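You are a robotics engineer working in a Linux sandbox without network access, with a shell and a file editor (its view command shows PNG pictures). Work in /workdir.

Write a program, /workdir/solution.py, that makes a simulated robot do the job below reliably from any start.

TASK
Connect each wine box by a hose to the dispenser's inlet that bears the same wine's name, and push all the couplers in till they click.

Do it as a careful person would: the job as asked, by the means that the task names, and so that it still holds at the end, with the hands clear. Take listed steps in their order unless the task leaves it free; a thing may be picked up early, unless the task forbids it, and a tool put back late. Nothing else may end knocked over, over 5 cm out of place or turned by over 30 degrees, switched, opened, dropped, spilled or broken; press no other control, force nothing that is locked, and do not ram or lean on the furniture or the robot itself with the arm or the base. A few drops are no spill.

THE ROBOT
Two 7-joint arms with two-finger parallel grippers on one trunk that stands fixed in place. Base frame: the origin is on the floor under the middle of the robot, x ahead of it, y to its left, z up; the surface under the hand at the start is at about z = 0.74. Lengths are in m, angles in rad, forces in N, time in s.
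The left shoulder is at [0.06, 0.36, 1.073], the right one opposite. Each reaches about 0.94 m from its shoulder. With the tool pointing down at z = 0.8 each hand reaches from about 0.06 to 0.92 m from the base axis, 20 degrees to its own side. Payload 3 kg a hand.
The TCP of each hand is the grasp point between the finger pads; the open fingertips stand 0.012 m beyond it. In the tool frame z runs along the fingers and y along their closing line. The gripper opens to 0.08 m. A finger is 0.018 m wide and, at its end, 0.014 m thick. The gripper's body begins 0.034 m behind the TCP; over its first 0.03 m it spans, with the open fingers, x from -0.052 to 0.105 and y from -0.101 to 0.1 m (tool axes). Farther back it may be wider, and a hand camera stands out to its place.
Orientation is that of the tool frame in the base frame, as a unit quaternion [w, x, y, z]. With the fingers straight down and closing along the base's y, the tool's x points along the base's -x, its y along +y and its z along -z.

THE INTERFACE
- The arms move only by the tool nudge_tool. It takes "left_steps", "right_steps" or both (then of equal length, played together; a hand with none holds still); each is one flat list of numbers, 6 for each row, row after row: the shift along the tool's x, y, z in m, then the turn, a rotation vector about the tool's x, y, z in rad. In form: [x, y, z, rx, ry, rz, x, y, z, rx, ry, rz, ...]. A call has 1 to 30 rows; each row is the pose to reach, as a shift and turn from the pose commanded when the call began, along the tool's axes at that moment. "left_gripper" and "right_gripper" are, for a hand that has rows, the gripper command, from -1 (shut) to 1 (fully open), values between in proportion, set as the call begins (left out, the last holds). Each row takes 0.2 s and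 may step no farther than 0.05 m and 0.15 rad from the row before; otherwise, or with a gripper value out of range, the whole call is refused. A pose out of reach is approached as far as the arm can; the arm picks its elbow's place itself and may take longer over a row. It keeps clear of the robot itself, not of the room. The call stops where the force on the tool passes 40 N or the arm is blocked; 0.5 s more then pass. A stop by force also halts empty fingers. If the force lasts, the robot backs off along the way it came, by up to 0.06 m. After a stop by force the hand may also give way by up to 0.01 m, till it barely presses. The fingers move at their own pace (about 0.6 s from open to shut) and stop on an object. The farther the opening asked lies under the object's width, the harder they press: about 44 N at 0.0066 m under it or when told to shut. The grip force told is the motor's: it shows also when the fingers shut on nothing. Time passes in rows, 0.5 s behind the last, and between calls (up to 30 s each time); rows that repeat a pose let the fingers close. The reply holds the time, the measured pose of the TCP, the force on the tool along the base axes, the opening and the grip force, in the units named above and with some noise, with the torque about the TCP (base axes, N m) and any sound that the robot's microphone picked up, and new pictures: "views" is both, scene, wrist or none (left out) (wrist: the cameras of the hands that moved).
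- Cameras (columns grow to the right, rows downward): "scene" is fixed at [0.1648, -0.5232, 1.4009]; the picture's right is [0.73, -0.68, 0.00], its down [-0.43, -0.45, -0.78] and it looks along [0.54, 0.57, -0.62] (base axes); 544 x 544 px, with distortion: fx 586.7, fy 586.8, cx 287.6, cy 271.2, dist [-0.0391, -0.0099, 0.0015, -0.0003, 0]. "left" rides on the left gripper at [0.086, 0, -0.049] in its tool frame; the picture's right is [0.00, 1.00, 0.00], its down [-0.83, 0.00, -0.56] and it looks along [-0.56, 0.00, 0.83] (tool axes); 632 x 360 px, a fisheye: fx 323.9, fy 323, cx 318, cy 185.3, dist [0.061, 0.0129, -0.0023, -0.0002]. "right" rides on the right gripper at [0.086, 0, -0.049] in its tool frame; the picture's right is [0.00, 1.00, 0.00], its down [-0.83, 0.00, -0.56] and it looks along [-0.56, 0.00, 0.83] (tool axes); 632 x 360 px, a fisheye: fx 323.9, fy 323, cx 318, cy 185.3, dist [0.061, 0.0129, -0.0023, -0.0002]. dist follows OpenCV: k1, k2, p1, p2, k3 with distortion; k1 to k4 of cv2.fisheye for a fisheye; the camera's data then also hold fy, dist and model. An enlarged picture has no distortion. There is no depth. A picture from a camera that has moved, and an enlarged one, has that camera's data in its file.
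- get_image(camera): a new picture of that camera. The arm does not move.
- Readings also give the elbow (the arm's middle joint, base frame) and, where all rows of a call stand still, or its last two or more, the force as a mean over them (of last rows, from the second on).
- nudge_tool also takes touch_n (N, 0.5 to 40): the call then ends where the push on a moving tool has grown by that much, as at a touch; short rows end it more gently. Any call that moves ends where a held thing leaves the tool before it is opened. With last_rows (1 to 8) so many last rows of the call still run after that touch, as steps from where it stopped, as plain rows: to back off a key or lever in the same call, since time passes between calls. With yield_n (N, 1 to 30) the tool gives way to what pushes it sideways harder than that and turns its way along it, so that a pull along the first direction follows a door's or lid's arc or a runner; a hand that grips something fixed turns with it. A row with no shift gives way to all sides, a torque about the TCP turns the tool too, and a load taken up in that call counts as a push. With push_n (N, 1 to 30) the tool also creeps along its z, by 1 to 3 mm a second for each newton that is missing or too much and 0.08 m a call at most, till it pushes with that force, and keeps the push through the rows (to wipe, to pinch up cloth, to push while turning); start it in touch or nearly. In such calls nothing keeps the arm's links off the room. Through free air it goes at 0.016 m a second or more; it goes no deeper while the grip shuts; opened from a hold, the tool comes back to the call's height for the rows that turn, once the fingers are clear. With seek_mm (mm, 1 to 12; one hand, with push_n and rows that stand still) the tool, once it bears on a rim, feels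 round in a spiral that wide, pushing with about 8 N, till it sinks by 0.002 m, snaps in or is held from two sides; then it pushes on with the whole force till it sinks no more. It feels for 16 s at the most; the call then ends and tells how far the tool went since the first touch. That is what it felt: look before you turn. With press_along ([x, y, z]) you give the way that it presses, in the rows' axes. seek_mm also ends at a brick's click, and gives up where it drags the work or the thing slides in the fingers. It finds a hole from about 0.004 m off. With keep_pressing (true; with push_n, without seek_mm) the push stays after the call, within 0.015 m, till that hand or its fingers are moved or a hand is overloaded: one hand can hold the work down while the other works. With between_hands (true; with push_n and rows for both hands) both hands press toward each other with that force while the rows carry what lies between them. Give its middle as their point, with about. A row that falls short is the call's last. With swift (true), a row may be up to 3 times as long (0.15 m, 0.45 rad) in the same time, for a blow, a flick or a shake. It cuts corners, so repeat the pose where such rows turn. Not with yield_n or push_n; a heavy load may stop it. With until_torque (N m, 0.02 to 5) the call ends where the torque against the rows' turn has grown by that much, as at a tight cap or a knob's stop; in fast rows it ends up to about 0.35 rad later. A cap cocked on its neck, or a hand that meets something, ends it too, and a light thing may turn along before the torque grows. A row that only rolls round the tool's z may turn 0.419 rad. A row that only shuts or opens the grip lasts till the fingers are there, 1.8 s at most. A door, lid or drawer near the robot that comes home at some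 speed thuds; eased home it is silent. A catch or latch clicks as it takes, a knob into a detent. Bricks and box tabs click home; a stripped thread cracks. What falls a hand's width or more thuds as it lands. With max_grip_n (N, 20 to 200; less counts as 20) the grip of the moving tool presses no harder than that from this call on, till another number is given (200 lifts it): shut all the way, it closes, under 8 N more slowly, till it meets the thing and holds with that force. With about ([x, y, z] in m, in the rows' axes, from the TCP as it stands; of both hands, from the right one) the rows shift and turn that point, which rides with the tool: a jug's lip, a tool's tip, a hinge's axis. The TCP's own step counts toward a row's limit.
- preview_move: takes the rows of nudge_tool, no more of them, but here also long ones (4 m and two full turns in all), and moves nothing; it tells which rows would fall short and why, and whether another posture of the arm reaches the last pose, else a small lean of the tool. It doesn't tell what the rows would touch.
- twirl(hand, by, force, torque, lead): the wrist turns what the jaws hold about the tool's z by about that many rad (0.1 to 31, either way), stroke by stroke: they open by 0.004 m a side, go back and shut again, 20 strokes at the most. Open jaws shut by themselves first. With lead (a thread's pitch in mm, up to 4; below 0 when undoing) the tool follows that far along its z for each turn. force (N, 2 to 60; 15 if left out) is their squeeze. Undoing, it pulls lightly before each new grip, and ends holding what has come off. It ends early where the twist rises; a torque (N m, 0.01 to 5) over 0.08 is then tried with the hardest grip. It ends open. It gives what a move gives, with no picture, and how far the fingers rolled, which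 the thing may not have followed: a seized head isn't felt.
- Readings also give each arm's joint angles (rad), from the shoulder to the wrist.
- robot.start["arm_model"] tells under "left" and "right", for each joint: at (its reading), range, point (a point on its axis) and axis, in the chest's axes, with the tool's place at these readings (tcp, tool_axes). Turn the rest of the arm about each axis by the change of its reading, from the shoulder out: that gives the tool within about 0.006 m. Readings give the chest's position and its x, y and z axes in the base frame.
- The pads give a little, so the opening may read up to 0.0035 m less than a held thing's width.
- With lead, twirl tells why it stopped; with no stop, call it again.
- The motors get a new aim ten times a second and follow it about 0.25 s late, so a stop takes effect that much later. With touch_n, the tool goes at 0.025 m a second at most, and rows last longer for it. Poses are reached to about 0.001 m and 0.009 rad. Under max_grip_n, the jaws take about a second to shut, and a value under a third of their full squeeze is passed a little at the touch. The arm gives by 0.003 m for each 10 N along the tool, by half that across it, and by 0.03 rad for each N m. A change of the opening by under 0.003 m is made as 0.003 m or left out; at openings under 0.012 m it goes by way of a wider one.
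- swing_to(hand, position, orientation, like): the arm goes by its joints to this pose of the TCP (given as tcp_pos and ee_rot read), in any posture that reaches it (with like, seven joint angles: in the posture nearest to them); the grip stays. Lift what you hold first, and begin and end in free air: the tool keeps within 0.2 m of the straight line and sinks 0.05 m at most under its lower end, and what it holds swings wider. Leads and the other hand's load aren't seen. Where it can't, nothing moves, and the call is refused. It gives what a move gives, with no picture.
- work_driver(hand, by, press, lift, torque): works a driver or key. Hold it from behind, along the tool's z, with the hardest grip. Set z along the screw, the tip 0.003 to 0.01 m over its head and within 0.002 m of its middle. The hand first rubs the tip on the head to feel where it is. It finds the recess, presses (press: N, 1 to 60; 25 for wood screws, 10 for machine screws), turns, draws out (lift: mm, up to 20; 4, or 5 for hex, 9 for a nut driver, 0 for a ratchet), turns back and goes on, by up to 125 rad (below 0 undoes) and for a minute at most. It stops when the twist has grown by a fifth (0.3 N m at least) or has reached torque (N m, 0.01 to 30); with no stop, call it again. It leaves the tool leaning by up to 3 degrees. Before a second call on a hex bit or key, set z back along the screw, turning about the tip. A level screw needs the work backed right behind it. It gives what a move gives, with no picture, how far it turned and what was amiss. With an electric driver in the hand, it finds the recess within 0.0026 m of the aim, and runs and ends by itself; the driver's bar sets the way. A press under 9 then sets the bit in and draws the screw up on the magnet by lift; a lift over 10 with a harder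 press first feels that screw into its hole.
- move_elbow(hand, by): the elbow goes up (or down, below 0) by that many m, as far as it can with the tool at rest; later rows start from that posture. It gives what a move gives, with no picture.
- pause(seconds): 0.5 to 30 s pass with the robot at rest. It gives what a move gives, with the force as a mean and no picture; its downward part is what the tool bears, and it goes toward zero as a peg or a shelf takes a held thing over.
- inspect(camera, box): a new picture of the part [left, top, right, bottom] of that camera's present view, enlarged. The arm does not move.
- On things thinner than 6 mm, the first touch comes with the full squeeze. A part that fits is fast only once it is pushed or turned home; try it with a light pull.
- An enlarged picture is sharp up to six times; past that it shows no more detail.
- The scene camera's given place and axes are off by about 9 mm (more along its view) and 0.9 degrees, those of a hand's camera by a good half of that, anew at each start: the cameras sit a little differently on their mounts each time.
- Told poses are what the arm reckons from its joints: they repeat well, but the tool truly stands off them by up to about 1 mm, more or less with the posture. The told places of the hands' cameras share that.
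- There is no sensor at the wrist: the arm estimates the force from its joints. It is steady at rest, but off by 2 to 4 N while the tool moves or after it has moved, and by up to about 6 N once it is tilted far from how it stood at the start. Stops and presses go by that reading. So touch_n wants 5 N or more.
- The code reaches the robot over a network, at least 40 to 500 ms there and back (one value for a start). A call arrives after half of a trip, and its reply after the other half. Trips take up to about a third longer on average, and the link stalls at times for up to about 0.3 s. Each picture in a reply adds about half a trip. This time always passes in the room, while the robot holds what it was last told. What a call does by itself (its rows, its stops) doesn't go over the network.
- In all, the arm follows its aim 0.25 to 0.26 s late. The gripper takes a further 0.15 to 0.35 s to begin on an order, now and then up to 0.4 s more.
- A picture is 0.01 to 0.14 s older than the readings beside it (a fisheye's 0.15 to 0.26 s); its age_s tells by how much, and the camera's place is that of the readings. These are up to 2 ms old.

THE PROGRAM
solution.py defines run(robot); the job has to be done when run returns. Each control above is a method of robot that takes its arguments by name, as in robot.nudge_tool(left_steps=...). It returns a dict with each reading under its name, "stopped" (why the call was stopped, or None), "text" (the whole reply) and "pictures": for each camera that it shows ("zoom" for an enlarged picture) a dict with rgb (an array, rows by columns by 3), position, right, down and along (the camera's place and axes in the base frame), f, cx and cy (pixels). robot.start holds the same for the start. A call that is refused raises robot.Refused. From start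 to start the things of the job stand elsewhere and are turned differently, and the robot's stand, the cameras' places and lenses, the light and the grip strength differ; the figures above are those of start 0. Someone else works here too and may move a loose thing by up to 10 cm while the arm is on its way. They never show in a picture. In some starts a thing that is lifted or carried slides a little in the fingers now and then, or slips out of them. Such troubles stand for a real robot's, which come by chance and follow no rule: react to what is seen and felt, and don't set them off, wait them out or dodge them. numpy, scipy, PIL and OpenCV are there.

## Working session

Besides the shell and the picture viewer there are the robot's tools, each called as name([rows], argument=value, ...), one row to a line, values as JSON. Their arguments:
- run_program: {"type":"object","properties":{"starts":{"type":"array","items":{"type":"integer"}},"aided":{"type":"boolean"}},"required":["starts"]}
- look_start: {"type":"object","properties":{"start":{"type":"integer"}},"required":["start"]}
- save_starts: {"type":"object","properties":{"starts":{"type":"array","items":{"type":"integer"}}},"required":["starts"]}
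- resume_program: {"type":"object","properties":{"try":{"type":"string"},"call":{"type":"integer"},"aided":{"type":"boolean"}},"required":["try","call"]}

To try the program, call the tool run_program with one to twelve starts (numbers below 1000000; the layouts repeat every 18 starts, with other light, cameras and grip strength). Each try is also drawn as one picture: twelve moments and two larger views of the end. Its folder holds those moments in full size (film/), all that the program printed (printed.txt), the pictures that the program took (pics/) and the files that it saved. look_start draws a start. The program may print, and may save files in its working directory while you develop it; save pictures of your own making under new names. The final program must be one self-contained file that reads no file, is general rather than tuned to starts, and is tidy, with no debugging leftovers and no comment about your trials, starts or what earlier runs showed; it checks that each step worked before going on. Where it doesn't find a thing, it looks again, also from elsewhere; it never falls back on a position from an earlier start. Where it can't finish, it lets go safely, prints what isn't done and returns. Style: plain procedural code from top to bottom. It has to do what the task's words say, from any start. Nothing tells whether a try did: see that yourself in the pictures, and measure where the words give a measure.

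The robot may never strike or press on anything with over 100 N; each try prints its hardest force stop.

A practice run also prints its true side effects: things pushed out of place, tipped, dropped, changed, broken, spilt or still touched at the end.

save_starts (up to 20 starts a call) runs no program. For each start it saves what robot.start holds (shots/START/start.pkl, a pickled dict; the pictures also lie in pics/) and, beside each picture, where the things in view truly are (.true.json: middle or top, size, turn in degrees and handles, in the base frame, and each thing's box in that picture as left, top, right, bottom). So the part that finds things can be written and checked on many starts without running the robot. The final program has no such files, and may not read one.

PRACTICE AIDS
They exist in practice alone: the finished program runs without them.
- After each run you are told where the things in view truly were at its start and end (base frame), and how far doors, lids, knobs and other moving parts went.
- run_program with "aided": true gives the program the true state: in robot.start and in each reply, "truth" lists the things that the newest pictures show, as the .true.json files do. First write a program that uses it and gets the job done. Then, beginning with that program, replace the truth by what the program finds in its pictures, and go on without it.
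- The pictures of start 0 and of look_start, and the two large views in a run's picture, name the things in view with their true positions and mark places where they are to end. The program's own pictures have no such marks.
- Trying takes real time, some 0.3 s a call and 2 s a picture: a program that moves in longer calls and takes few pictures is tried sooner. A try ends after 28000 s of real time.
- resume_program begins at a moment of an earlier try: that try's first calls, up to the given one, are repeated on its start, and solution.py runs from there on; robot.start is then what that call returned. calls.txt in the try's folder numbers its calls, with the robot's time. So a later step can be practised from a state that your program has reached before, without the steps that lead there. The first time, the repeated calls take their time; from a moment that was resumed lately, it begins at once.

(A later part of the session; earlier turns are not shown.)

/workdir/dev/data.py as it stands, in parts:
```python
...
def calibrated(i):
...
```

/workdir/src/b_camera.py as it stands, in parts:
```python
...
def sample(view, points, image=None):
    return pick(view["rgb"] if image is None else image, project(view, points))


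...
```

View /workdir/v/m.png

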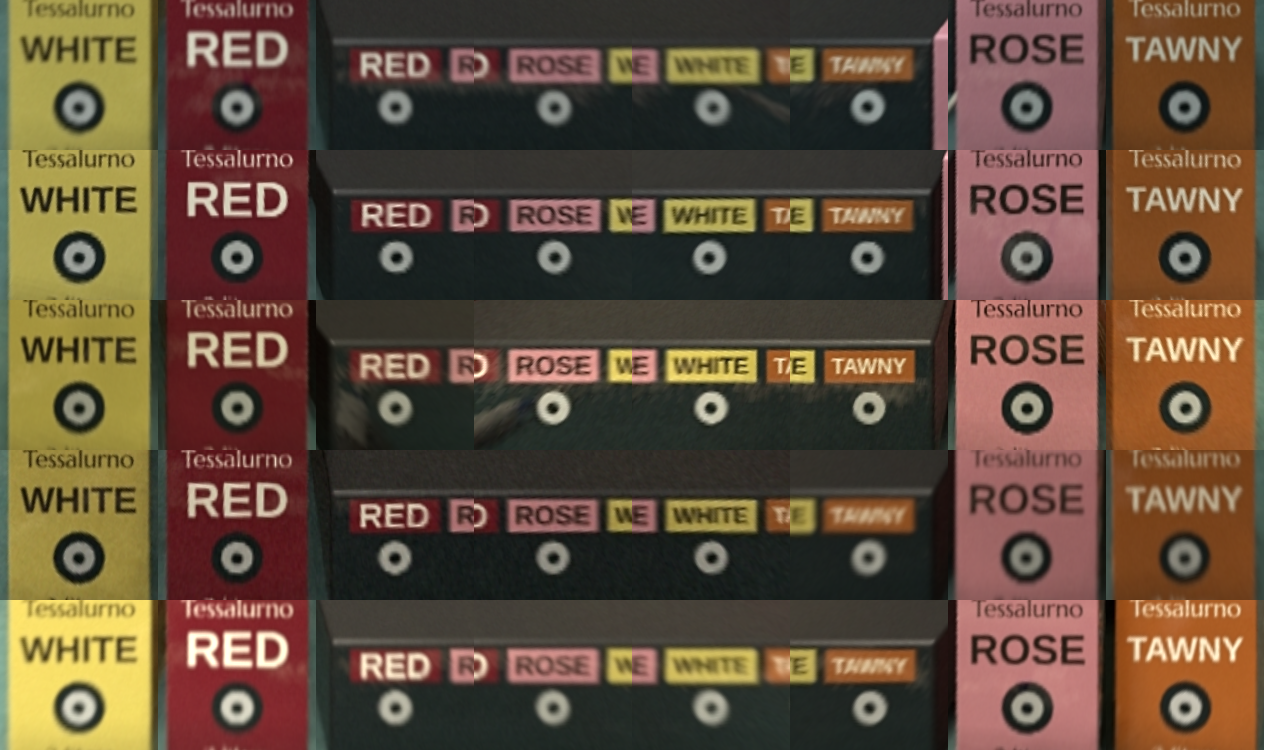

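```bash
cd /workdir; ls . src dev v | head -150; cat src/a_head.py src/b_camera.py
```

```text
.:
dev
pics
runs
shots
solution.py
src
start0
v

dev:
base.py
data.py
e1.py
e10.py
e2.py
e3.py
e4.py
e5.py
e6.py
e7.py
e8.py
e9.py
kin.py
mont.py
t.py
t2.py
t3.py
t4.py
t5.py

src:
a_head.py
b_camera.py
c_sockets.py
e_motion.py

v:
a.png
b.png
cal0.pkl
cal1.pkl
cal11.pkl
cal12.pkl
cal13.pkl
cal14.pkl
cal17.pkl
cal2.pkl
cal3.pkl
cal4.pkl
cal5.pkl
cal6.pkl
m.png
scene0.png
scene1.png
w.png
"""Connect each wine box to the dispenser's inlet of the same wine.

The hand cameras are calibrated on the sockets, and boxes and inlets are paired by their names.
The boxes are eased back against the rail, which then takes the push.  For each hose, one hand
takes a coupler and draws it along until the other end shows itself by following; the other hand
takes that end, and each coupler is lined up by sight and pushed in till it clicks.

Lengths are in m and angles in degrees.  A hand's stance is [x, y, z, yaw, lean, roll].
"""
import itertools

import cv2
import numpy as np
from scipy import ndimage
from scipy.optimize import least_squares, linear_sum_assignment, minimize
from scipy.spatial.transform import Rotation

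SIDE = {"left": 1, "right": -1}
OTHER = {"left": "right", "right": "left"}
UP = np.array([0.0, 0.0, 1.0])

# Sizes of the things.
TABLE = 0.74
SOCKET_Z = TABLE + 0.05
RING_RADIUS = 0.011
BOX_DEPTH, BOX_WIDTH, BOX_HEIGHT = 0.17, 0.10, 0.135
DISPENSER_HEIGHT = 0.095
BODY_RADIUS, BODY_LENGTH = 0.009, 0.03
PIN_RADIUS, PIN_LENGTH = 0.0035, 0.013
HOSE_LENGTH = 0.55
WINES = 4


# ---------------------------------------------------------------- cameras

def unit(v):
    return v / np.maximum(np.linalg.norm(v, axis=-1, keepdims=True), 1e-12)


def heading(yaw):
    """The level unit vector at this many degrees from the base's x."""
    yaw = np.radians(yaw)
    return np.stack([np.cos(yaw), np.sin(yaw), 0 * yaw], -1)


def bearing(v):
    return np.degrees(np.arctan2(v[..., 1], v[..., 0]))


def wrap(angle, period=360):
    return (angle + period / 2) % period - period / 2


def make_view(picture, hand, mount):
    """A picture with its camera's place, corrected by how the camera truly sits on its mount."""
    view = dict(picture, hand=hand)
    view["told"] = np.array(picture["position"], float), np.array([picture[k] for k in ("right", "down", "along")])
    view["rgb"] = np.asarray(picture["rgb"], np.float32)
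    return remount(view, mount)


def remount(view, mount):
    place, axes = view["told"]
    view["place"] = place + mount[:3] @ axes
    view["axes"] = Rotation.from_rotvec(mount[3:]).as_matrix().T @ axes
    return view


def project(view, points):
    """Pixels of base-frame points; points behind the camera land outside the picture."""
    x, y, z = np.moveaxis((points - view["place"]) @ view["axes"].T, -1, 0)
    if view.get("model") == "fisheye":
        radius = np.hypot(x, y) + 1e-9
        angle = np.minimum(np.arctan2(radius, z), 1.5)
        scale = angle * np.polyval([*view["dist"][::-1], 1], angle ** 2) / radius
    else:
        scale = 1 / np.maximum(z, 1e-6)
    return np.stack([view["cx"] + view["f"] * x * scale, view["cy"] + view.get("fy", view["f"]) * y * scale], -1)


def at_height(view, point, height):
    """Where the line of sight to this point is at that height."""
    way = point - view["place"]
    return view["place"] + way * (height - view["place"][2]) / way[2]


def pick(image, pixels):
    """The image's values at these pixels, and which of them lie inside it."""
    inside = (pixels >= 0).all(-1) & (pixels <= [image.shape[1] - 1, image.shape[0] - 1]).all(-1)
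    flat = np.clip(pixels.reshape(-1, 2), -1, 2000).astype(np.float32)
    grid = np.resize(flat, (len(flat) // 1024 + 1, 1024, 2))
    values = cv2.remap(image, grid, None, cv2.INTER_LINEAR, borderMode=cv2.BORDER_REPLICATE)
    return values.reshape(-1, *image.shape[2:])[:len(flat)].reshape(pixels.shape[:-1] + image.shape[2:]), inside


def sample(view, points, image=None):
    return pick(view["rgb"] if image is None else image, project(view, points))


def contrast(view, curves, image, step):
    """The colour change across each point of base-frame curves; nought outside the picture."""
    pixels = project(view, curves)
    across = step * unit(np.gradient(pixels, axis=-2))[..., ::-1] * [1, -1]
    (near, near_in), (far, far_in) = pick(image, pixels + across), pick(image, pixels - across)
    return np.linalg.norm(near - far, axis=-1) * near_in * far_in
```

```bash
cd /workdir; cat src/c_sockets.py src/e_motion.py; cat dev/data.py dev/e10.py
```

```text
# ---------------------------------------------------------------- sockets, boxes and names

def on_face(centre, yaw, left, up):
    """Points on the upright face through centre that is met going along yaw."""
    return centre + np.multiply.outer(left, heading(yaw + 90)) + np.multiply.outer(up, UP)


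def ring_score(view, grey, centres, yaw):
    """How much these points look like the middle of a pale ring with a dark hole on dark ground."""
    turn = np.linspace(0, 2 * np.pi, 10, endpoint=False)
    circle = on_face(np.zeros(3), yaw, np.cos(turn), np.sin(turn))
    hole, _ = sample(view, centres, grey)
    ring, _ = sample(view, centres[..., None, :] + 0.68 * RING_RADIUS * circle, grey)
    ground, inside = sample(view, centres[..., None, :] + 1.35 * RING_RADIUS * circle, grey)
    pale = ring.mean(-1) - ring.std(-1)
    dark = ground.mean(-1) + ground.std(-1)
    return inside.all(-1) * np.minimum(pale - dark, 2 * (pale - hole)) / (ring.mean(-1) + 15)


def fit_ring(view, centre, yaw):
    """The middle of the ring near centre, in the plane of its face, and its half width there; else None."""
    grey = view["rgb"].mean(-1)
    turn = np.linspace(0, 2 * np.pi, 48, endpoint=False)
    radii = np.linspace(0.6, 1.4, 41) * RING_RADIUS
    for _ in range(3):
        values, inside = sample(view, on_face(centre, yaw, np.outer(np.cos(turn), radii), np.outer(np.sin(turn), radii)), grey)
        if not inside.all():
            return None
        fall = np.maximum(-ndimage.gaussian_filter1d(values, 2, order=1, mode="nearest"), 1e-6) ** 4
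        edge = fall @ radii / fall.sum(1)
        terms = np.column_stack([np.ones_like(turn), np.cos(turn), np.sin(turn), np.cos(2 * turn), np.sin(2 * turn)])
        weight = np.ones_like(turn)
        for _ in range(5):
            shape = np.linalg.lstsq(terms * weight[:, None], edge * weight, rcond=None)[0]
            miss = np.abs(terms @ shape - edge)
            weight = 1 / np.hypot(1, miss / 0.0003)
        centre = on_face(centre, yaw, shape[1], shape[2])
    if np.percentile(miss, 80) > 0.0006 or abs(shape[0] / RING_RADIUS - 1) > 0.25:
        return None
    return centre, shape[0] + shape[3]


def find_rings(view):
    """Open sockets in one picture, placed as if they were at the sockets' height."""
    x, y = np.meshgrid(np.arange(0.62, 0.92, 0.002), np.arange(-0.62, 0.62, 0.002), indexing="ij")
    grid = np.stack([x, y, np.full_like(x, SOCKET_Z)], -1)
    grey = view["rgb"].mean(-1)
    level, inside = sample(view, grid, grey)
    likely = inside & (sample(view, grid + 0.68 * RING_RADIUS * heading(90), grey)[0] > level + 5)
    likely &= sample(view, grid - 0.68 * RING_RADIUS * heading(90), grey)[0] > level + 5
    if not likely.any():
        return []
    yaws = (-28, 0, 28)
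    scores = np.zeros((len(yaws),) + x.shape)
    for k, yaw in enumerate(yaws):
        scores[k][likely] = ring_score(view, grey, grid[likely], yaw)
    best = scores.max(0)
    fits = [fit_ring(view, grid[i, j], yaws[scores[:, i, j].argmax()])
            for i, j in np.argwhere((best > 0.2) & (best == ndimage.maximum_filter(best, 15)))]
    return [at_height(view, fit[0], SOCKET_Z) for fit in fits if fit]


def gather(places, within, least):
    """Indices of the groups of places that lie together."""
    near = (np.abs(places[:, None] - places)[..., :2] < within).all(-1)
    groups = []
    while near.any() and near.sum(1).max() >= least:
        groups.append(np.flatnonzero(near[near.sum(1).argmax()]))
        near[groups[-1]] = near[:, groups[-1]] = False
    return groups


def calibrate(world, views):
    """Work out how the cameras sit on their mounts, from rings that many pictures share."""
    spread = np.tile([0.004, 0.004, 0.008, 0.008, 0.008, 0.008], 2)
    for within in ((0.04, 0.025), (0.008, 0.008)):
        sights = [(view, ring) for view in views for ring in find_rings(view)]
        places = np.reshape([ring for _, ring in sights], (-1, 3))
        groups = gather(places, within, 3)
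        if not groups:
            return
        seen = [(sights[i][0], project(*sights[i]), k) for k, group in enumerate(groups) for i in group]

        def misses(guess):
            for hand, mount in zip(SIDE, guess[:12].reshape(2, 6)):
                world["mount"][hand] = mount
            for view in views:
                remount(view, world["mount"][view["hand"]])
            rings = np.column_stack([guess[13:].reshape(-1, 2), np.full(len(groups), guess[12])])
            errors = [(project(view, rings[k]) - pixel) / 0.3 for view, pixel, k in seen]
            return np.r_[np.ravel(errors), guess[:12] / spread, (guess[12] - SOCKET_Z) / 0.0005]

        first = np.concatenate([*world["mount"].values(), [SOCKET_Z], *[np.median(places[g, :2], 0) for g in groups]])
        misses(least_squares(misses, first, loss="soft_l1", x_scale=0.01, ftol=1e-5).x)


def box_yaw(views, socket, yaws):
    """Which of these turns lays the outline of the box with this socket on its edges in the pictures."""
    foot, top = TABLE - SOCKET_Z, TABLE + BOX_HEIGHT - SOCKET_Z
    half = BOX_WIDTH / 2
    ends = [((0, -half, foot), (0, half, foot)), ((0, -half, top), (0, half, top))]
    for side in (-half, half):
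        ends += [((0, side, foot), (0, side, top)), ((0, side, top), (BOX_DEPTH, side, top))]
    edges = np.array([np.linspace(a, b, 30)[1:-1] for a, b in ends])
    curves = socket + np.einsum("yij,enj->yeni", Rotation.from_euler("z", yaws[:, None], degrees=True).as_matrix(), edges)
    changes = np.array([contrast(view, curves, cv2.GaussianBlur(view["rgb"], (0, 0), 0.8), 1) for view in views])
    return yaws[(changes / (changes + 25)).sum((0, 2, 3)).argmax()]


# ---------------------------------------------------------------- moving and looking

def hand_axes(yaw, lean, roll):
    """Tool axes with the camera side toward yaw, the fingers leaning that way, rolled about that heading."""
    angles = np.stack(np.broadcast_arrays(yaw, roll, np.negative(lean)), -1)
    return Rotation.from_euler("ZXY", angles, degrees=True).as_matrix() @ np.diag([1.0, -1.0, -1.0])


def stance_of(hand, place, axes):
    yaw, roll, lean = Rotation.from_matrix(axes @ np.diag([1.0, -1.0, -1.0])).as_euler("ZXY", degrees=True)
    return np.array([*place, wrap(yaw - 90 * SIDE[hand]) + 90 * SIDE[hand], -lean, roll])


def tool(world, hand):
    w, x, y, z = world["now"][hand + "_ee_rot"]
    return np.array(world["now"][hand + "_tcp_pos"], float), Rotation.from_quat([x, y, z, w]).as_matrix()


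def stance(world, hand):
    return stance_of(hand, *tool(world, hand))


def nudge(world, rows, **options):
    """Play rows ({hand: rows}) and keep the readings and what was heard."""
    steps = {hand + "_steps": [float(v) for v in np.ravel(own)] for hand, own in rows.items()}
    reply = world["robot"].nudge_tool(**steps, **options)
    world["now"] = {**world["now"], **reply}
    world["heard"] += " ".join(line for line in reply["text"].splitlines() if line.startswith("heard"))
    return reply


def move(world, goals, step=0.04, turn=7, still=0, **options):
    """Go straight to these stances ({hand: stance}); tell whether nothing stopped the way."""
    starts = {hand: stance(world, hand) for hand in goals}
    ways = {hand: np.asarray(goals[hand]) - starts[hand] for hand in goals}
    count = int(max(max(np.linalg.norm(way[:3]) / step, np.abs(way[3:]).sum() / turn) for way in ways.values())) + 1
    shares = np.r_[np.arange(1, count + 1) / count, np.ones(still)]
    for part in np.array_split(shares, (len(shares) - 1) // 30 + 1):
        rows = {}
        for hand in goals:
            place, axes = tool(world, hand)
            path = starts[hand] + np.outer(part, ways[hand])
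            turns = Rotation.from_matrix(axes.T @ hand_axes(*path[:, 3:].T)).as_rotvec()
            rows[hand] = np.hstack([(path[:, :3] - place) @ axes, turns])
        if nudge(world, rows, **options)["stopped"]:
            return False
    return True


def shift(world, hand, by, **options):
    return move(world, {hand: stance(world, hand) + [*by, 0, 0, 0]}, **options)


def set_fingers(world, hand, gap):
    nudge(world, {hand: np.zeros(6)}, **{hand + "_gripper": gap / 0.04 - 1})


def finger_gap(world, hand):
    return world["now"][hand + "_finger_gap"]


def look(world, hand):
    picture = world["robot"].get_image(camera=hand)["pictures"][hand]
    return make_view(picture, hand, world["mount"][hand])


def look_closer(world, view, point, half):
    """An enlarged picture round this point, from the camera that took the view."""
    height, width = view["rgb"].shape[:2]
    u, v = np.clip(project(view, point), half, [width - half, height - half]).astype(int).tolist()
    reply = world["robot"].inspect(camera=view["hand"], box=[u - half, v - half, u + half, v + half])
    return make_view(reply["pictures"]["zoom"], view["hand"], world["mount"][view["hand"]])


def mirrored(hand, x, y, z, yaw, lean):
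    return np.array([x, SIDE[hand] * y, z, SIDE[hand] * yaw, lean, 0])
import pickle, glob, numpy as np
np.set_printoptions(precision=4, suppress=True, linewidth=170)
for f in sorted(glob.glob('/workdir/src/[a-y]_*.py')): exec(open(f).read())
def survey(i):
    f = sorted(glob.glob(f'/workdir/runs/*_start{i}/survey.pkl'))[-1]
    out = pickle.load(open(f, 'rb'))
    views = [make_view(r['pictures'][h], h, np.zeros(6)) for r in out[:6] for h in SIDE]
    zooms = [make_view(r['pictures']['zoom'], r['hand'], np.zeros(6)) for r in out[6:]]
    truth = {}
    for r in out:
        for t in r.get('truth', []): truth[(t['name'], tuple(t['centre']))] = t
    return views, zooms, list(truth.values())

import json
def truths(i):
    """boxes by name and couplers of a layout, from everything saved"""
    T = []
    for f in glob.glob(f'/workdir/shots/{i}/pics/*.true.json'): T += json.load(open(f))['things']
    for f in glob.glob(f'/workdir/runs/0[01]*_start{i}/survey.pkl'):
        for r in pickle.load(open(f, 'rb')): T += r.get('truth', [])
    B = {t['name'].split()[0]: (np.array(t['centre']), t['yaw'] + 90) for t in T if 'box' in t['name']}
    C = []
    for t in T:
        if 'coupler' in t['name'] and not any(np.linalg.norm(np.array(t['centre']) - c[0]) < 0.004 for c in C): C.append((np.array(t['centre']), t['yaw']))
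    return B, C

def calibrated(i):
    import os
    f = f'/workdir/v/cal{i}.pkl'
    views = survey(i)[0]
    world = {"mount": {h: np.zeros(6) for h in SIDE}}
    if os.path.exists(f):
        world = pickle.load(open(f, 'rb'))
        for v in views: remount(v, world['mount'][v['hand']])
    else:
        calibrate(world, views); pickle.dump(world, open(f, 'wb'))
    return world, views
SET = [0, 1, 2, 3, 4, 5, 6, 11, 12, 13, 14, 17]
import pickle
def run(robot):
    world = {"robot": robot, "now": robot.start, "heard": "", "mount": {h: np.zeros(6) for h in SIDE}}
    out = [robot.start]
    for g in [(0.58, 0.16, 0.96, 180, -10), (0.60, 0.28, 0.90, 180, -25), (0.60, 0.30, 0.96, 120, 10), (0.58, 0.26, 0.94, 0, 55), (0.59, 0.22, 1.0, 0, 40)]:
        move(world, {h: mirrored(h, *g) for h in SIDE}, still=3)
        out.append({'pictures': {h: robot.get_image(camera=h)['pictures'][h] for h in SIDE}})
    pickle.dump(out, open('survey.pkl', 'wb'))
```

```bash
cd /workdir; cat dev/t4.py dev/t5.py dev/base.py; cat dev/e8.py dev/e9.py
```

```text
exec(open('/workdir/dev/data.py').read())
mR=np.r_[-.0046,-.0047,-.0025,np.radians([-0.24,0.15,0.23])]; mL=np.r_[.0023,.0019,.0039,np.radians([-0.14,-0.12,-0.33])]
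def frame(r,h):
    q=r[h+'_ee_rot']; return np.array(r[h+'_tcp_pos']), Rotation.from_quat([*q[1:],q[0]]).as_matrix()
def arc(s,r,t0,t1,n=16):
    t=np.radians(np.linspace(t0,t1,n)); return np.stack([np.linspace(*np.broadcast_to(s,2),n),r*np.sin(t),r*np.cos(t)],-1)
def model(R=.009,L=.013,rt=.0024,rp=.0034,g0=-.012,g1=-.017):
    return np.array([arc(0,R,-80,0),arc(0,R,0,80),arc(0,R,95,150),arc(0,R,-150,-95),arc((-.001,-.008),R,84.7,84.7),arc((-.001,-.008),R,-84.7,-84.7),
       arc(L,rt,-60,60),arc((.004,.010),rp,88,88),arc((.004,.010),rp,-88,-88),arc(g0,R,-50,50),arc(g1,R,-50,50)])
def pose(p,R,x):
    x=np.asarray(x,float); A0=R@Rotation.from_euler('y',-35,degrees=True).as_matrix()@np.diag([1,-1,-1])
    c=p+(np.array([.003,0,-.0075])+x[...,:3]/1000)@A0.T
    A=A0@Rotation.from_euler('yz',np.stack([-x[...,3],x[...,4]],-1),degrees=True).as_matrix()
    return c+.0155*A[...,0],A
def fit(v,p,R,M):
    img=cv2.GaussianBlur(v['rgb'],(0,0),1.0); big=cv2.GaussianBlur(v['rgb'],(0,0),3.0)
    def curves(x,M=M):
        f,A=pose(p,R,x); return f[...,None,None,:]+np.einsum('...ij,cnj->...cni',A,M)
    def sc(x,im,st,M=M):
        c=contrast(v,curves(x,M),im,st); return (c/(c+15)).mean((-1,-2))
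    G=np.array(list(itertools.product(np.arange(-8,8.1,.5),(-.6,0,.6),np.arange(-6,6.1,2),range(-18,19,3),[0])))
    g=G[sc(G,big,3,M[:,::3]).argmax()]
    for im,st in ((big,3),(img,1)):
        g=minimize(lambda x:-sc(x,im,st),g,method='Nelder-Mead',options=dict(initial_simplex=np.r_[[g],g+np.diag([.3,.3,1,1.5,1])*st/3],xatol=.01,fatol=1e-5)).x
    return g,sc(g,img,1),curves,lambda M:sc(g,img,1,M)
ims=[]
for run,h,m,names in (('016','right',mR,[f'held{n}' for n in range(11)]),('017','right',mR,['held0','held1']),('012','left',mL,['prez']),('014','left',mL,['prez'])):
  for n in names:
    z=pickle.load(open(f'runs/{run}_start3/{n}.pkl','rb')); v=make_view(z['pictures']['zoom'],h,m)
    p,R=frame(z if h=='right' else pickle.load(open(f'runs/{run}_start3/pre.pkl','rb')),h)
    g,s,curves,sm=fit(v,p,R,model())
    f,A=pose(p,R,g)
    best={k:round(1000*max(np.arange(a-.0012,a+.0012,.00005),key=lambda x:sm(model(**{k:x}))),2) for k,a in dict(L=.013,rp=.0034,g0=-.012,g1=-.017).items()}
    print(run,n,g.round(2),round(s,2),'tip',(1000*(f+.013*A[:,0]-p)).round(2),*best.values())
    im=np.clip(v['rgb']*1.4,0,255).astype(np.uint8)
    for c in curves(g):
        for q in project(v,c): cv2.circle(im,tuple((q*16).round().astype(int)),8,(255,0,0),-1,shift=4)
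    ims.append(im[100:,170:470])
cv2.imwrite('v/m.png',cv2.resize(np.hstack([ims[i] for i in (0,3,13)])[...,::-1],None,fx=1.6,fy=1.6,interpolation=cv2.INTER_CUBIC))
exec(open('/workdir/dev/data.py').read())
import time
rows=[]
for i in SET:
    t=time.time(); world,views=calibrated(i); t=time.time()-t
    B,C=truths(i)
    sights=[(v,r) for v in views[-4:] for r in find_rings(v)]
    P=np.array([r for _,r in sights]); G=gather(P,0.006,1)
    S=sorted([(P[g].mean(0),len(g),P[g].std(0).max()) for g in G],key=lambda s:-s[0][1])
    out=[];row=[]
    for n in ('white','red','rose','tawny'):
        c,y=B[n]; f=c-0.085*heading(y); s=min(S,key=lambda s:np.linalg.norm(s[0][:2]-f[:2]))[0]
        out.append('%s %+.1f %+.1f'%((1000*(s-f)[:2]).round(1),box_yaw(views[-4:],s,np.arange(-50,50,.25))-y,box_yaw(views[-2:],s,np.arange(-50,50,.25))-y))
    print(i,'%.1fs'%t,[s[1] for s in S],'%.1f'%(1000*max(s[2] for s in S)),*out)
    for s,_,_ in S:
        v=min(views[-4:-2],key=lambda v:abs(v['place'][1]-s[1]))
        yaw=[y for c,y in B.values() if np.linalg.norm((c-0.085*heading(y)-s)[:2])<0.01]+[0]
        l,u=np.meshgrid(np.arange(.055,-.055,-.0007),np.arange(.075,-.03,-.0007))
        row.append(sample(v,on_face(s,yaw[0],l,u))[0])
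    rows.append(np.hstack(row[:8]))
cv2.imwrite('v/m.png',np.clip(np.vstack(rows[:4]+rows[8:9])*1.2,0,255)[...,::-1])
import numpy as np, cv2, pickle
from scipy.spatial.transform import Rotation as Rot
np.set_printoptions(precision=4, suppress=True, linewidth=160)
S = {}
def unit(v):
    v = np.asarray(v, float); return v / np.linalg.norm(v)
def note(r):
    S.setdefault('last', {}).update(r)
    return r
def pose(hand):
    r = S['last']; q = r[hand + '_ee_rot']
    return np.array(r[hand + '_tcp_pos'], float), Rot.from_quat([q[1], q[2], q[3], q[0]]).as_matrix()
def tool_rot(yaw, tilt, flip=False):
    """pin along azimuth yaw; tool leaning so that it points forward by tilt"""
    f = np.array([np.cos(yaw), np.sin(yaw), 0]); up = np.array([0, 0, 1.])
    z = -up * np.cos(tilt) + f * np.sin(tilt)
    x = -(f * np.cos(tilt) + up * np.sin(tilt))
    if flip: x = -x
    return np.column_stack([x, np.cross(z, x), z])
def rows_to(hand, p, R, step=0.04, turn=0.14):
    p0, R0 = pose(hand)
    d = R0.T @ (np.asarray(p) - p0); w = Rot.from_matrix(R0.T @ R).as_rotvec()
    n = max(1, int(np.ceil(max(np.linalg.norm(d) / step, np.linalg.norm(w) / turn))))
    return [np.r_[d, w] * (i + 1) / n for i in range(n)]
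def move(robot, hand, p, R, step=0.04, turn=0.14, grip=None, **kw):
    for _ in range(6):
        rows = rows_to(hand, p, R, step, turn)
        a = {hand + '_steps': [float(v) for r in rows[:30] for v in r]}
        if grip is not None: a[hand + '_gripper'] = grip
        r = note(robot.nudge_tool(**a, **kw))
        if len(rows) <= 30 or r['stopped']: break
    q, Q = pose(hand)
    print(hand, 'to', np.array(p), 'err', q - p, np.degrees(Rot.from_matrix(Q.T @ R).magnitude()).round(1), 'stop', r['stopped'], 'F', r[hand + '_ft_force'], 'gap', r[hand+'_finger_gap'], 'q', r[hand + '_joint angles'])
    return r
def keep(name, r):
    pickle.dump(r, open(name + '.pkl', 'wb'))
def axes(c): return np.array([c['right'], c['down'], c['along']], float)
def project(c, P):
    Q = (np.asarray(P, float) - c['position']) @ axes(c).T
    if c.get('model') == 'fisheye':
        r = np.hypot(Q[..., 0], Q[..., 1]) + 1e-12; t = np.arctan2(r, Q[..., 2]); k = c['dist']
        s = t * (1 + k[0] * t**2 + k[1] * t**4 + k[2] * t**6 + k[3] * t**8) / r
        x, y = Q[..., 0] * s, Q[..., 1] * s
    else:
        x, y = Q[..., 0] / Q[..., 2], Q[..., 1] / Q[..., 2]
        if 'dist' in c:
            k1, k2, p1, p2, k3 = c['dist']; r2 = x * x + y * y; g = 1 + k1 * r2 + k2 * r2**2 + k3 * r2**3
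            x, y = x * g + 2 * p1 * x * y + p2 * (r2 + 2 * x * x), y * g + p1 * (r2 + 2 * y * y) + 2 * p2 * x * y
    return np.stack([c['cx'] + c['f'] * x, c['cy'] + c.get('fy', c['f']) * y], -1)
def ray(c, uv):
    uv = np.asarray(uv, float)
    x, y = (uv[..., 0] - c['cx']) / c['f'], (uv[..., 1] - c['cy']) / c.get('fy', c['f'])
    if c.get('model') == 'fisheye':
        d = np.hypot(x, y) + 1e-12; t = d.copy(); k = c['dist']
        for _ in range(12): t = d / (1 + k[0] * t**2 + k[1] * t**4 + k[2] * t**6 + k[3] * t**8)
        v = np.stack([x * np.sin(t) / d, y * np.sin(t) / d, np.cos(t)], -1)
    else:
        v = np.stack([x, y, np.ones_like(x)], -1); v /= np.linalg.norm(v, axis=-1, keepdims=True)
    return v @ axes(c)
def zoom_at(robot, hand, P, half):
    p, R = pose(hand)
    c0 = robot.start['pictures'][hand]
    q = robot.start[hand + '_ee_rot']; R0 = Rot.from_quat([q[1], q[2], q[3], q[0]]).as_matrix(); p0 = np.array(robot.start[hand + '_tcp_pos'])
    c = dict(c0); c['position'] = p + R @ R0.T @ (c0['position'] - p0)
    for k in ('right', 'down', 'along'): c[k] = R @ R0.T @ c0[k]
    u, v = project(c, P)
    u = np.clip(u, half, 631 - half); v = np.clip(v, half, 359 - half)
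    return robot.inspect(camera=hand, box=[int(u - half), int(v - half), int(u + half), int(v + half)])
SIDE = {'left': 1, 'right': -1}
def hand_rot(yaw, lean, roll=0.0):
    """camera side of the hand toward azimuth yaw, fingers leaning that way by lean (degrees)"""
    return (Rot.from_euler('ZXY', [yaw, roll, -lean], degrees=True) * Rot.from_euler('x', np.pi)).as_matrix()
def angles(hand, R):
    y, r, l = (Rot.from_matrix(R) * Rot.from_euler('x', np.pi)).as_euler('ZXY', degrees=True)
    y = (y * SIDE[hand] + 70) % 360 - 70
    return np.array([y * SIDE[hand], -l, r])
def go(robot, goals, step=0.04, turn=7.0, still=0, **kw):
    start = {h: np.r_[pose(h)[0], angles(h, pose(h)[1])] for h in goals}
    goals = {h: np.r_[g, 0][:6] for h, g in goals.items()}
    n = max(max(np.linalg.norm((goals[h] - start[h])[:3]) / step, np.abs((goals[h] - start[h])[3:]).sum() / turn) for h in goals)
    n = max(1, int(np.ceil(n)))
    for first in range(0, n, 20):
        a = {}
        for h in goals:
            p0, R0 = pose(h); rows = []
            for i in range(first + 1, min(n, first + 20) + 1):
                w = start[h] + (goals[h] - start[h]) * i / n
                rows += list(R0.T @ (w[:3] - p0)) + list(Rot.from_matrix(R0.T @ hand_rot(*w[3:])).as_rotvec())
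            if first + 20 >= n: rows += rows[-6:] * still
            a[h + '_steps'] = [float(v) for v in rows]
        k = dict(kw)
        if first + 20 < n: k.pop('views', None)
        r = note(robot.nudge_tool(**a, **k))
        if r['stopped']: break
    for h in goals:
        q, Q = pose(h)
        print(h, goals[h], 'err', (1000 * (q - goals[h][:3])).round(1), np.degrees(Rot.from_matrix(Q.T @ hand_rot(*goals[h][3:])).magnitude()).round(1), 'F', r[h + '_ft_force'], 'gap', r[h+'_finger_gap'], 'q', r[h + '_joint angles'], r['stopped'] or '')
    return r
def both(x, y, z, yaw, lean):
    return {h: [x, s * y, z, s * yaw, lean] for h, s in SIDE.items()}
import builtins
def print(*a, **k): pass
P = builtins.print
def hd(y): return np.array([np.cos(np.radians(y)), np.sin(np.radians(y)), 0])
def run(robot):
    note(robot.start)
    r = go(robot, both(0.58, 0.21, 1.0, 0, 45), views='wrist', left_gripper=0.0, right_gripper=0.0)
    box = max([t for t in r['truth'] if 'box' in t['name']], key=lambda t: abs(t['yaw'] + 90))
    yaw = box['yaw'] + 90; h = 'left' if box['centre'][1] > 0 else 'right'
    s = np.array(box['centre']) - 0.085 * hd(yaw); s[2] = 0.802
    aim = {-35: -2, 30: 12, 29: 10}.get(int(yaw), 0)
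    gap = 0.014 + 0.034 * abs(np.tan(np.radians(yaw - aim)))
    go(robot, {h: [*(s - (gap + 0.03) * hd(yaw) + [0, 0, 0.05]), aim, 35]})
    go(robot, {h: [*(s - (gap + 0.008) * hd(yaw)), aim, 35]}, step=0.02)
    for _ in range(4):
        p, R = pose(h)
        r = note(robot.nudge_tool(**{h + '_steps': [0.] * 6 * 15}, push_n=17, press_along=list(R.T @ hd(yaw))))
        P('push', (1000 * (pose(h)[0] - p)).round(1), r[h + '_ft_force'], r['clock'], r['stopped'])
        if np.linalg.norm(pose(h)[0] - p) < 0.003: break
    P(r['text'][-400:])
    p, R = pose(h)
    side = -np.sign(yaw)
    corner = lambda y: 0.17 * hd(y) + side * 0.05 * hd(y + 90)
    d = corner(yaw) - corner(aim)
    mid = hd((yaw + aim) / 2); d -= mid * (d @ mid)
    rows = [v for i in list(range(1, 21)) + [20] * 5 for v in [*(R.T @ d * i / 20), 0, 0, 0]]
    r = note(robot.nudge_tool(**{h + '_steps': [float(v) for v in rows]}, push_n=17, press_along=list(R.T @ mid)))
    P('turn', d, (1000 * (pose(h)[0] - p)).round(1), r[h + '_ft_force'], r['clock'], r['stopped'])
    p, R = pose(h)
    r = go(robot, {h: [*(p - 0.04 * hd(aim)), aim, 35]})
    r = go(robot, both(0.58, 0.21, 1.0, 0, 45), views='wrist')
    P(box, [t for t in r['truth'] if t['name'] == box['name']])
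import builtins
def print(*a, **k): pass
P = builtins.print
def hd(y): return np.array([np.cos(np.radians(y)), np.sin(np.radians(y)), 0])
def sounds(r):
    return [l.split(';')[0][-60:] for l in r['text'].split('\n') if not l.startswith(('left_','right_','chest','clock', 'left joints', 'right joints', 'stops so'))]
h = 'right'
def line(tag, r, s):
    p, R = pose(h)
    P(tag, (1000 * (p - s)).round(1), angles(h, R).round(1), 'F', r[h + '_ft_force'], 't', r['clock'], sounds(r))
def run(robot):
    note(robot.start)
    c = np.array([0.596, -0.299, 0.749]); yaw = -88
    g = c - 0.0045 * hd(yaw) + [0, 0, 0.0075]
    go(robot, {h: [0.55, -0.3, 1.0, yaw, 35]}, right_gripper=-0.35)
    go(robot, {h: [*(g + [0, 0, .04]), yaw, 35]})
    r = go(robot, {h: [*g, yaw, 35]}, step=0.01, still=2); line('grasp', r, g)
    r = note(robot.nudge_tool(right_steps=[0]*6, right_gripper=-1))
    go(robot, {h: [*(g + [0, 0, .08]), yaw, 35]})
    go(robot, {h: [0.66, -0.1, 0.83, 0, 35]})
    for n, (y, roll, dy, dz, dyaw, dl, how) in enumerate(TESTS):
        L = 35 + dl; Q = hand_rot(dyaw, 35, roll)
        s = np.array([0.785 if n == 1 else 0.7897, y, 0.7903]) + Q @ hand_rot(dyaw, 35).T @ [0, 0, 0.0075]
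        o = s + [0, dy / 1000, dz / 1000 - 0.031 * np.radians(dl)]
        r = go(robot, {h: [*(o - 0.08 * hd(dyaw)), dyaw, L, roll]}, step=0.02, still=3)
        z = robot.inspect(camera=h, box=[228, 180, 408, 360]); z.update({k: v for k, v in r.items() if k != 'pictures'}); keep('held%d' % n, z)
        r = go(robot, {h: [*(o - 0.035 * hd(dyaw)), dyaw, L, roll]}, step=0.01, still=2)
        r = go(robot, {h: [*(o - 0.024 * hd(dyaw)), dyaw, L, roll]}, step=0.001, touch_n=5)
        P('---', y, roll, dy, dz, dyaw, dl, how); line('touch', r, s)
        r = note(robot.nudge_tool(right_steps=[0.] * 6 * 12, press_along=list(pose(h)[1].T @ hd(dyaw)), **how)); line('push', r, s)
        r = go(robot, {h: [*(pose(h)[0] - 0.03 * hd(dyaw)), dyaw, L, roll]}, step=0.003); line('out', r, s)
A = dict(push_n=28, seek_mm=4); B = dict(push_n=28, yield_n=3); C = dict(push_n=28)
TESTS = [(0.0844, 0, 0, 0, 0, 0, A), (-0.1753, 0, 0, 0, 0, 0, A), (-0.1753, 0, 2, 0, 0, 0, A), (0.0844, 0, 0, 0, 3, 0, A), (0.0844, 0, 0, 0, -5, 0, A), (0.0844, 0, 0, 0, 0, 4, A), (0.0844, 0, 0, 0, 0, -4, A), (0.0844, 0, 0, 0, 8, 0, A), (0.0844, 0, 0, 0, 0, 8, A), (0.0844, 0, 0, 0, 0, -8, A)]
```

```bash
cd /workdir; cat > dev/t6.py <<'E'
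exec(open('/workdir/dev/data.py').read())
import sys
ids=[int(a) for a in sys.argv[1:]]
ims=[]
for i in ids:
    world,views=calibrated(i)
    x,y=np.meshgrid(np.arange(0.92,0.50,-0.001),np.arange(0.62,-0.62,-0.001),indexing='ij')
    g=np.stack([x,y,np.full_like(x,0.747)],-1)
    a,ia=sample(views[4],g); b,ib=sample(views[5],g)
    a,ia=sample(views[-2],g); b,ib=sample(views[-1],g)
    im=np.where((y>0)[...,None],a*ia[...,None],b*ib[...,None])
    ims.append(im)
cv2.imwrite('v/m.png',np.clip(np.vstack(ims)*1.2,0,255)[...,::-1])
E
python3 dev/t6.py 0 2 4; cat dev/kin.py
```

```text
import numpy as np, pickle
from scipy.spatial.transform import Rotation as Rot
from scipy.optimize import least_squares
M = pickle.load(open('/workdir/shots/0/start.pkl','rb'))['arm_model']
def fk(h, q):
    m = M[h]; R = np.eye(3); t = np.zeros(3); pts=[]
    for i in range(7):
        p = np.array(m['point'][i]); pts.append(R@p+t+[0,0,1.073])
        Ri = Rot.from_rotvec(np.array(m['axis'][i]) * (q[i] - m['at'][i])).as_matrix()
        t = R @ (p - Ri @ p) + t; R = R @ Ri
    return R @ m['tcp'] + t + [0,0,1.073], R @ np.array(m['tool_axes']).T, pts
def ik(h, p, R, q0=None, reg=0.003):
    m = M[h]; lo, hi = np.array(m['range']).T
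    q0 = np.array(m['at'] if q0 is None else q0)
    def f(q):
        a, A, _ = fk(h, q)
        return np.r_[a - p, 0.3 * Rot.from_matrix(A.T @ R).as_rotvec(), reg * (q - q0)]
    s = least_squares(f, np.clip(q0, lo + .03, hi - .03), bounds=(lo + .02, hi - .02))
    return s.x, np.linalg.norm(s.fun[:6])[ WARN:0@0.946] global loadsave.cpp:1063 imwrite_ Unsupported depth image for selected encoder is fallbacked to CV_8U.
```

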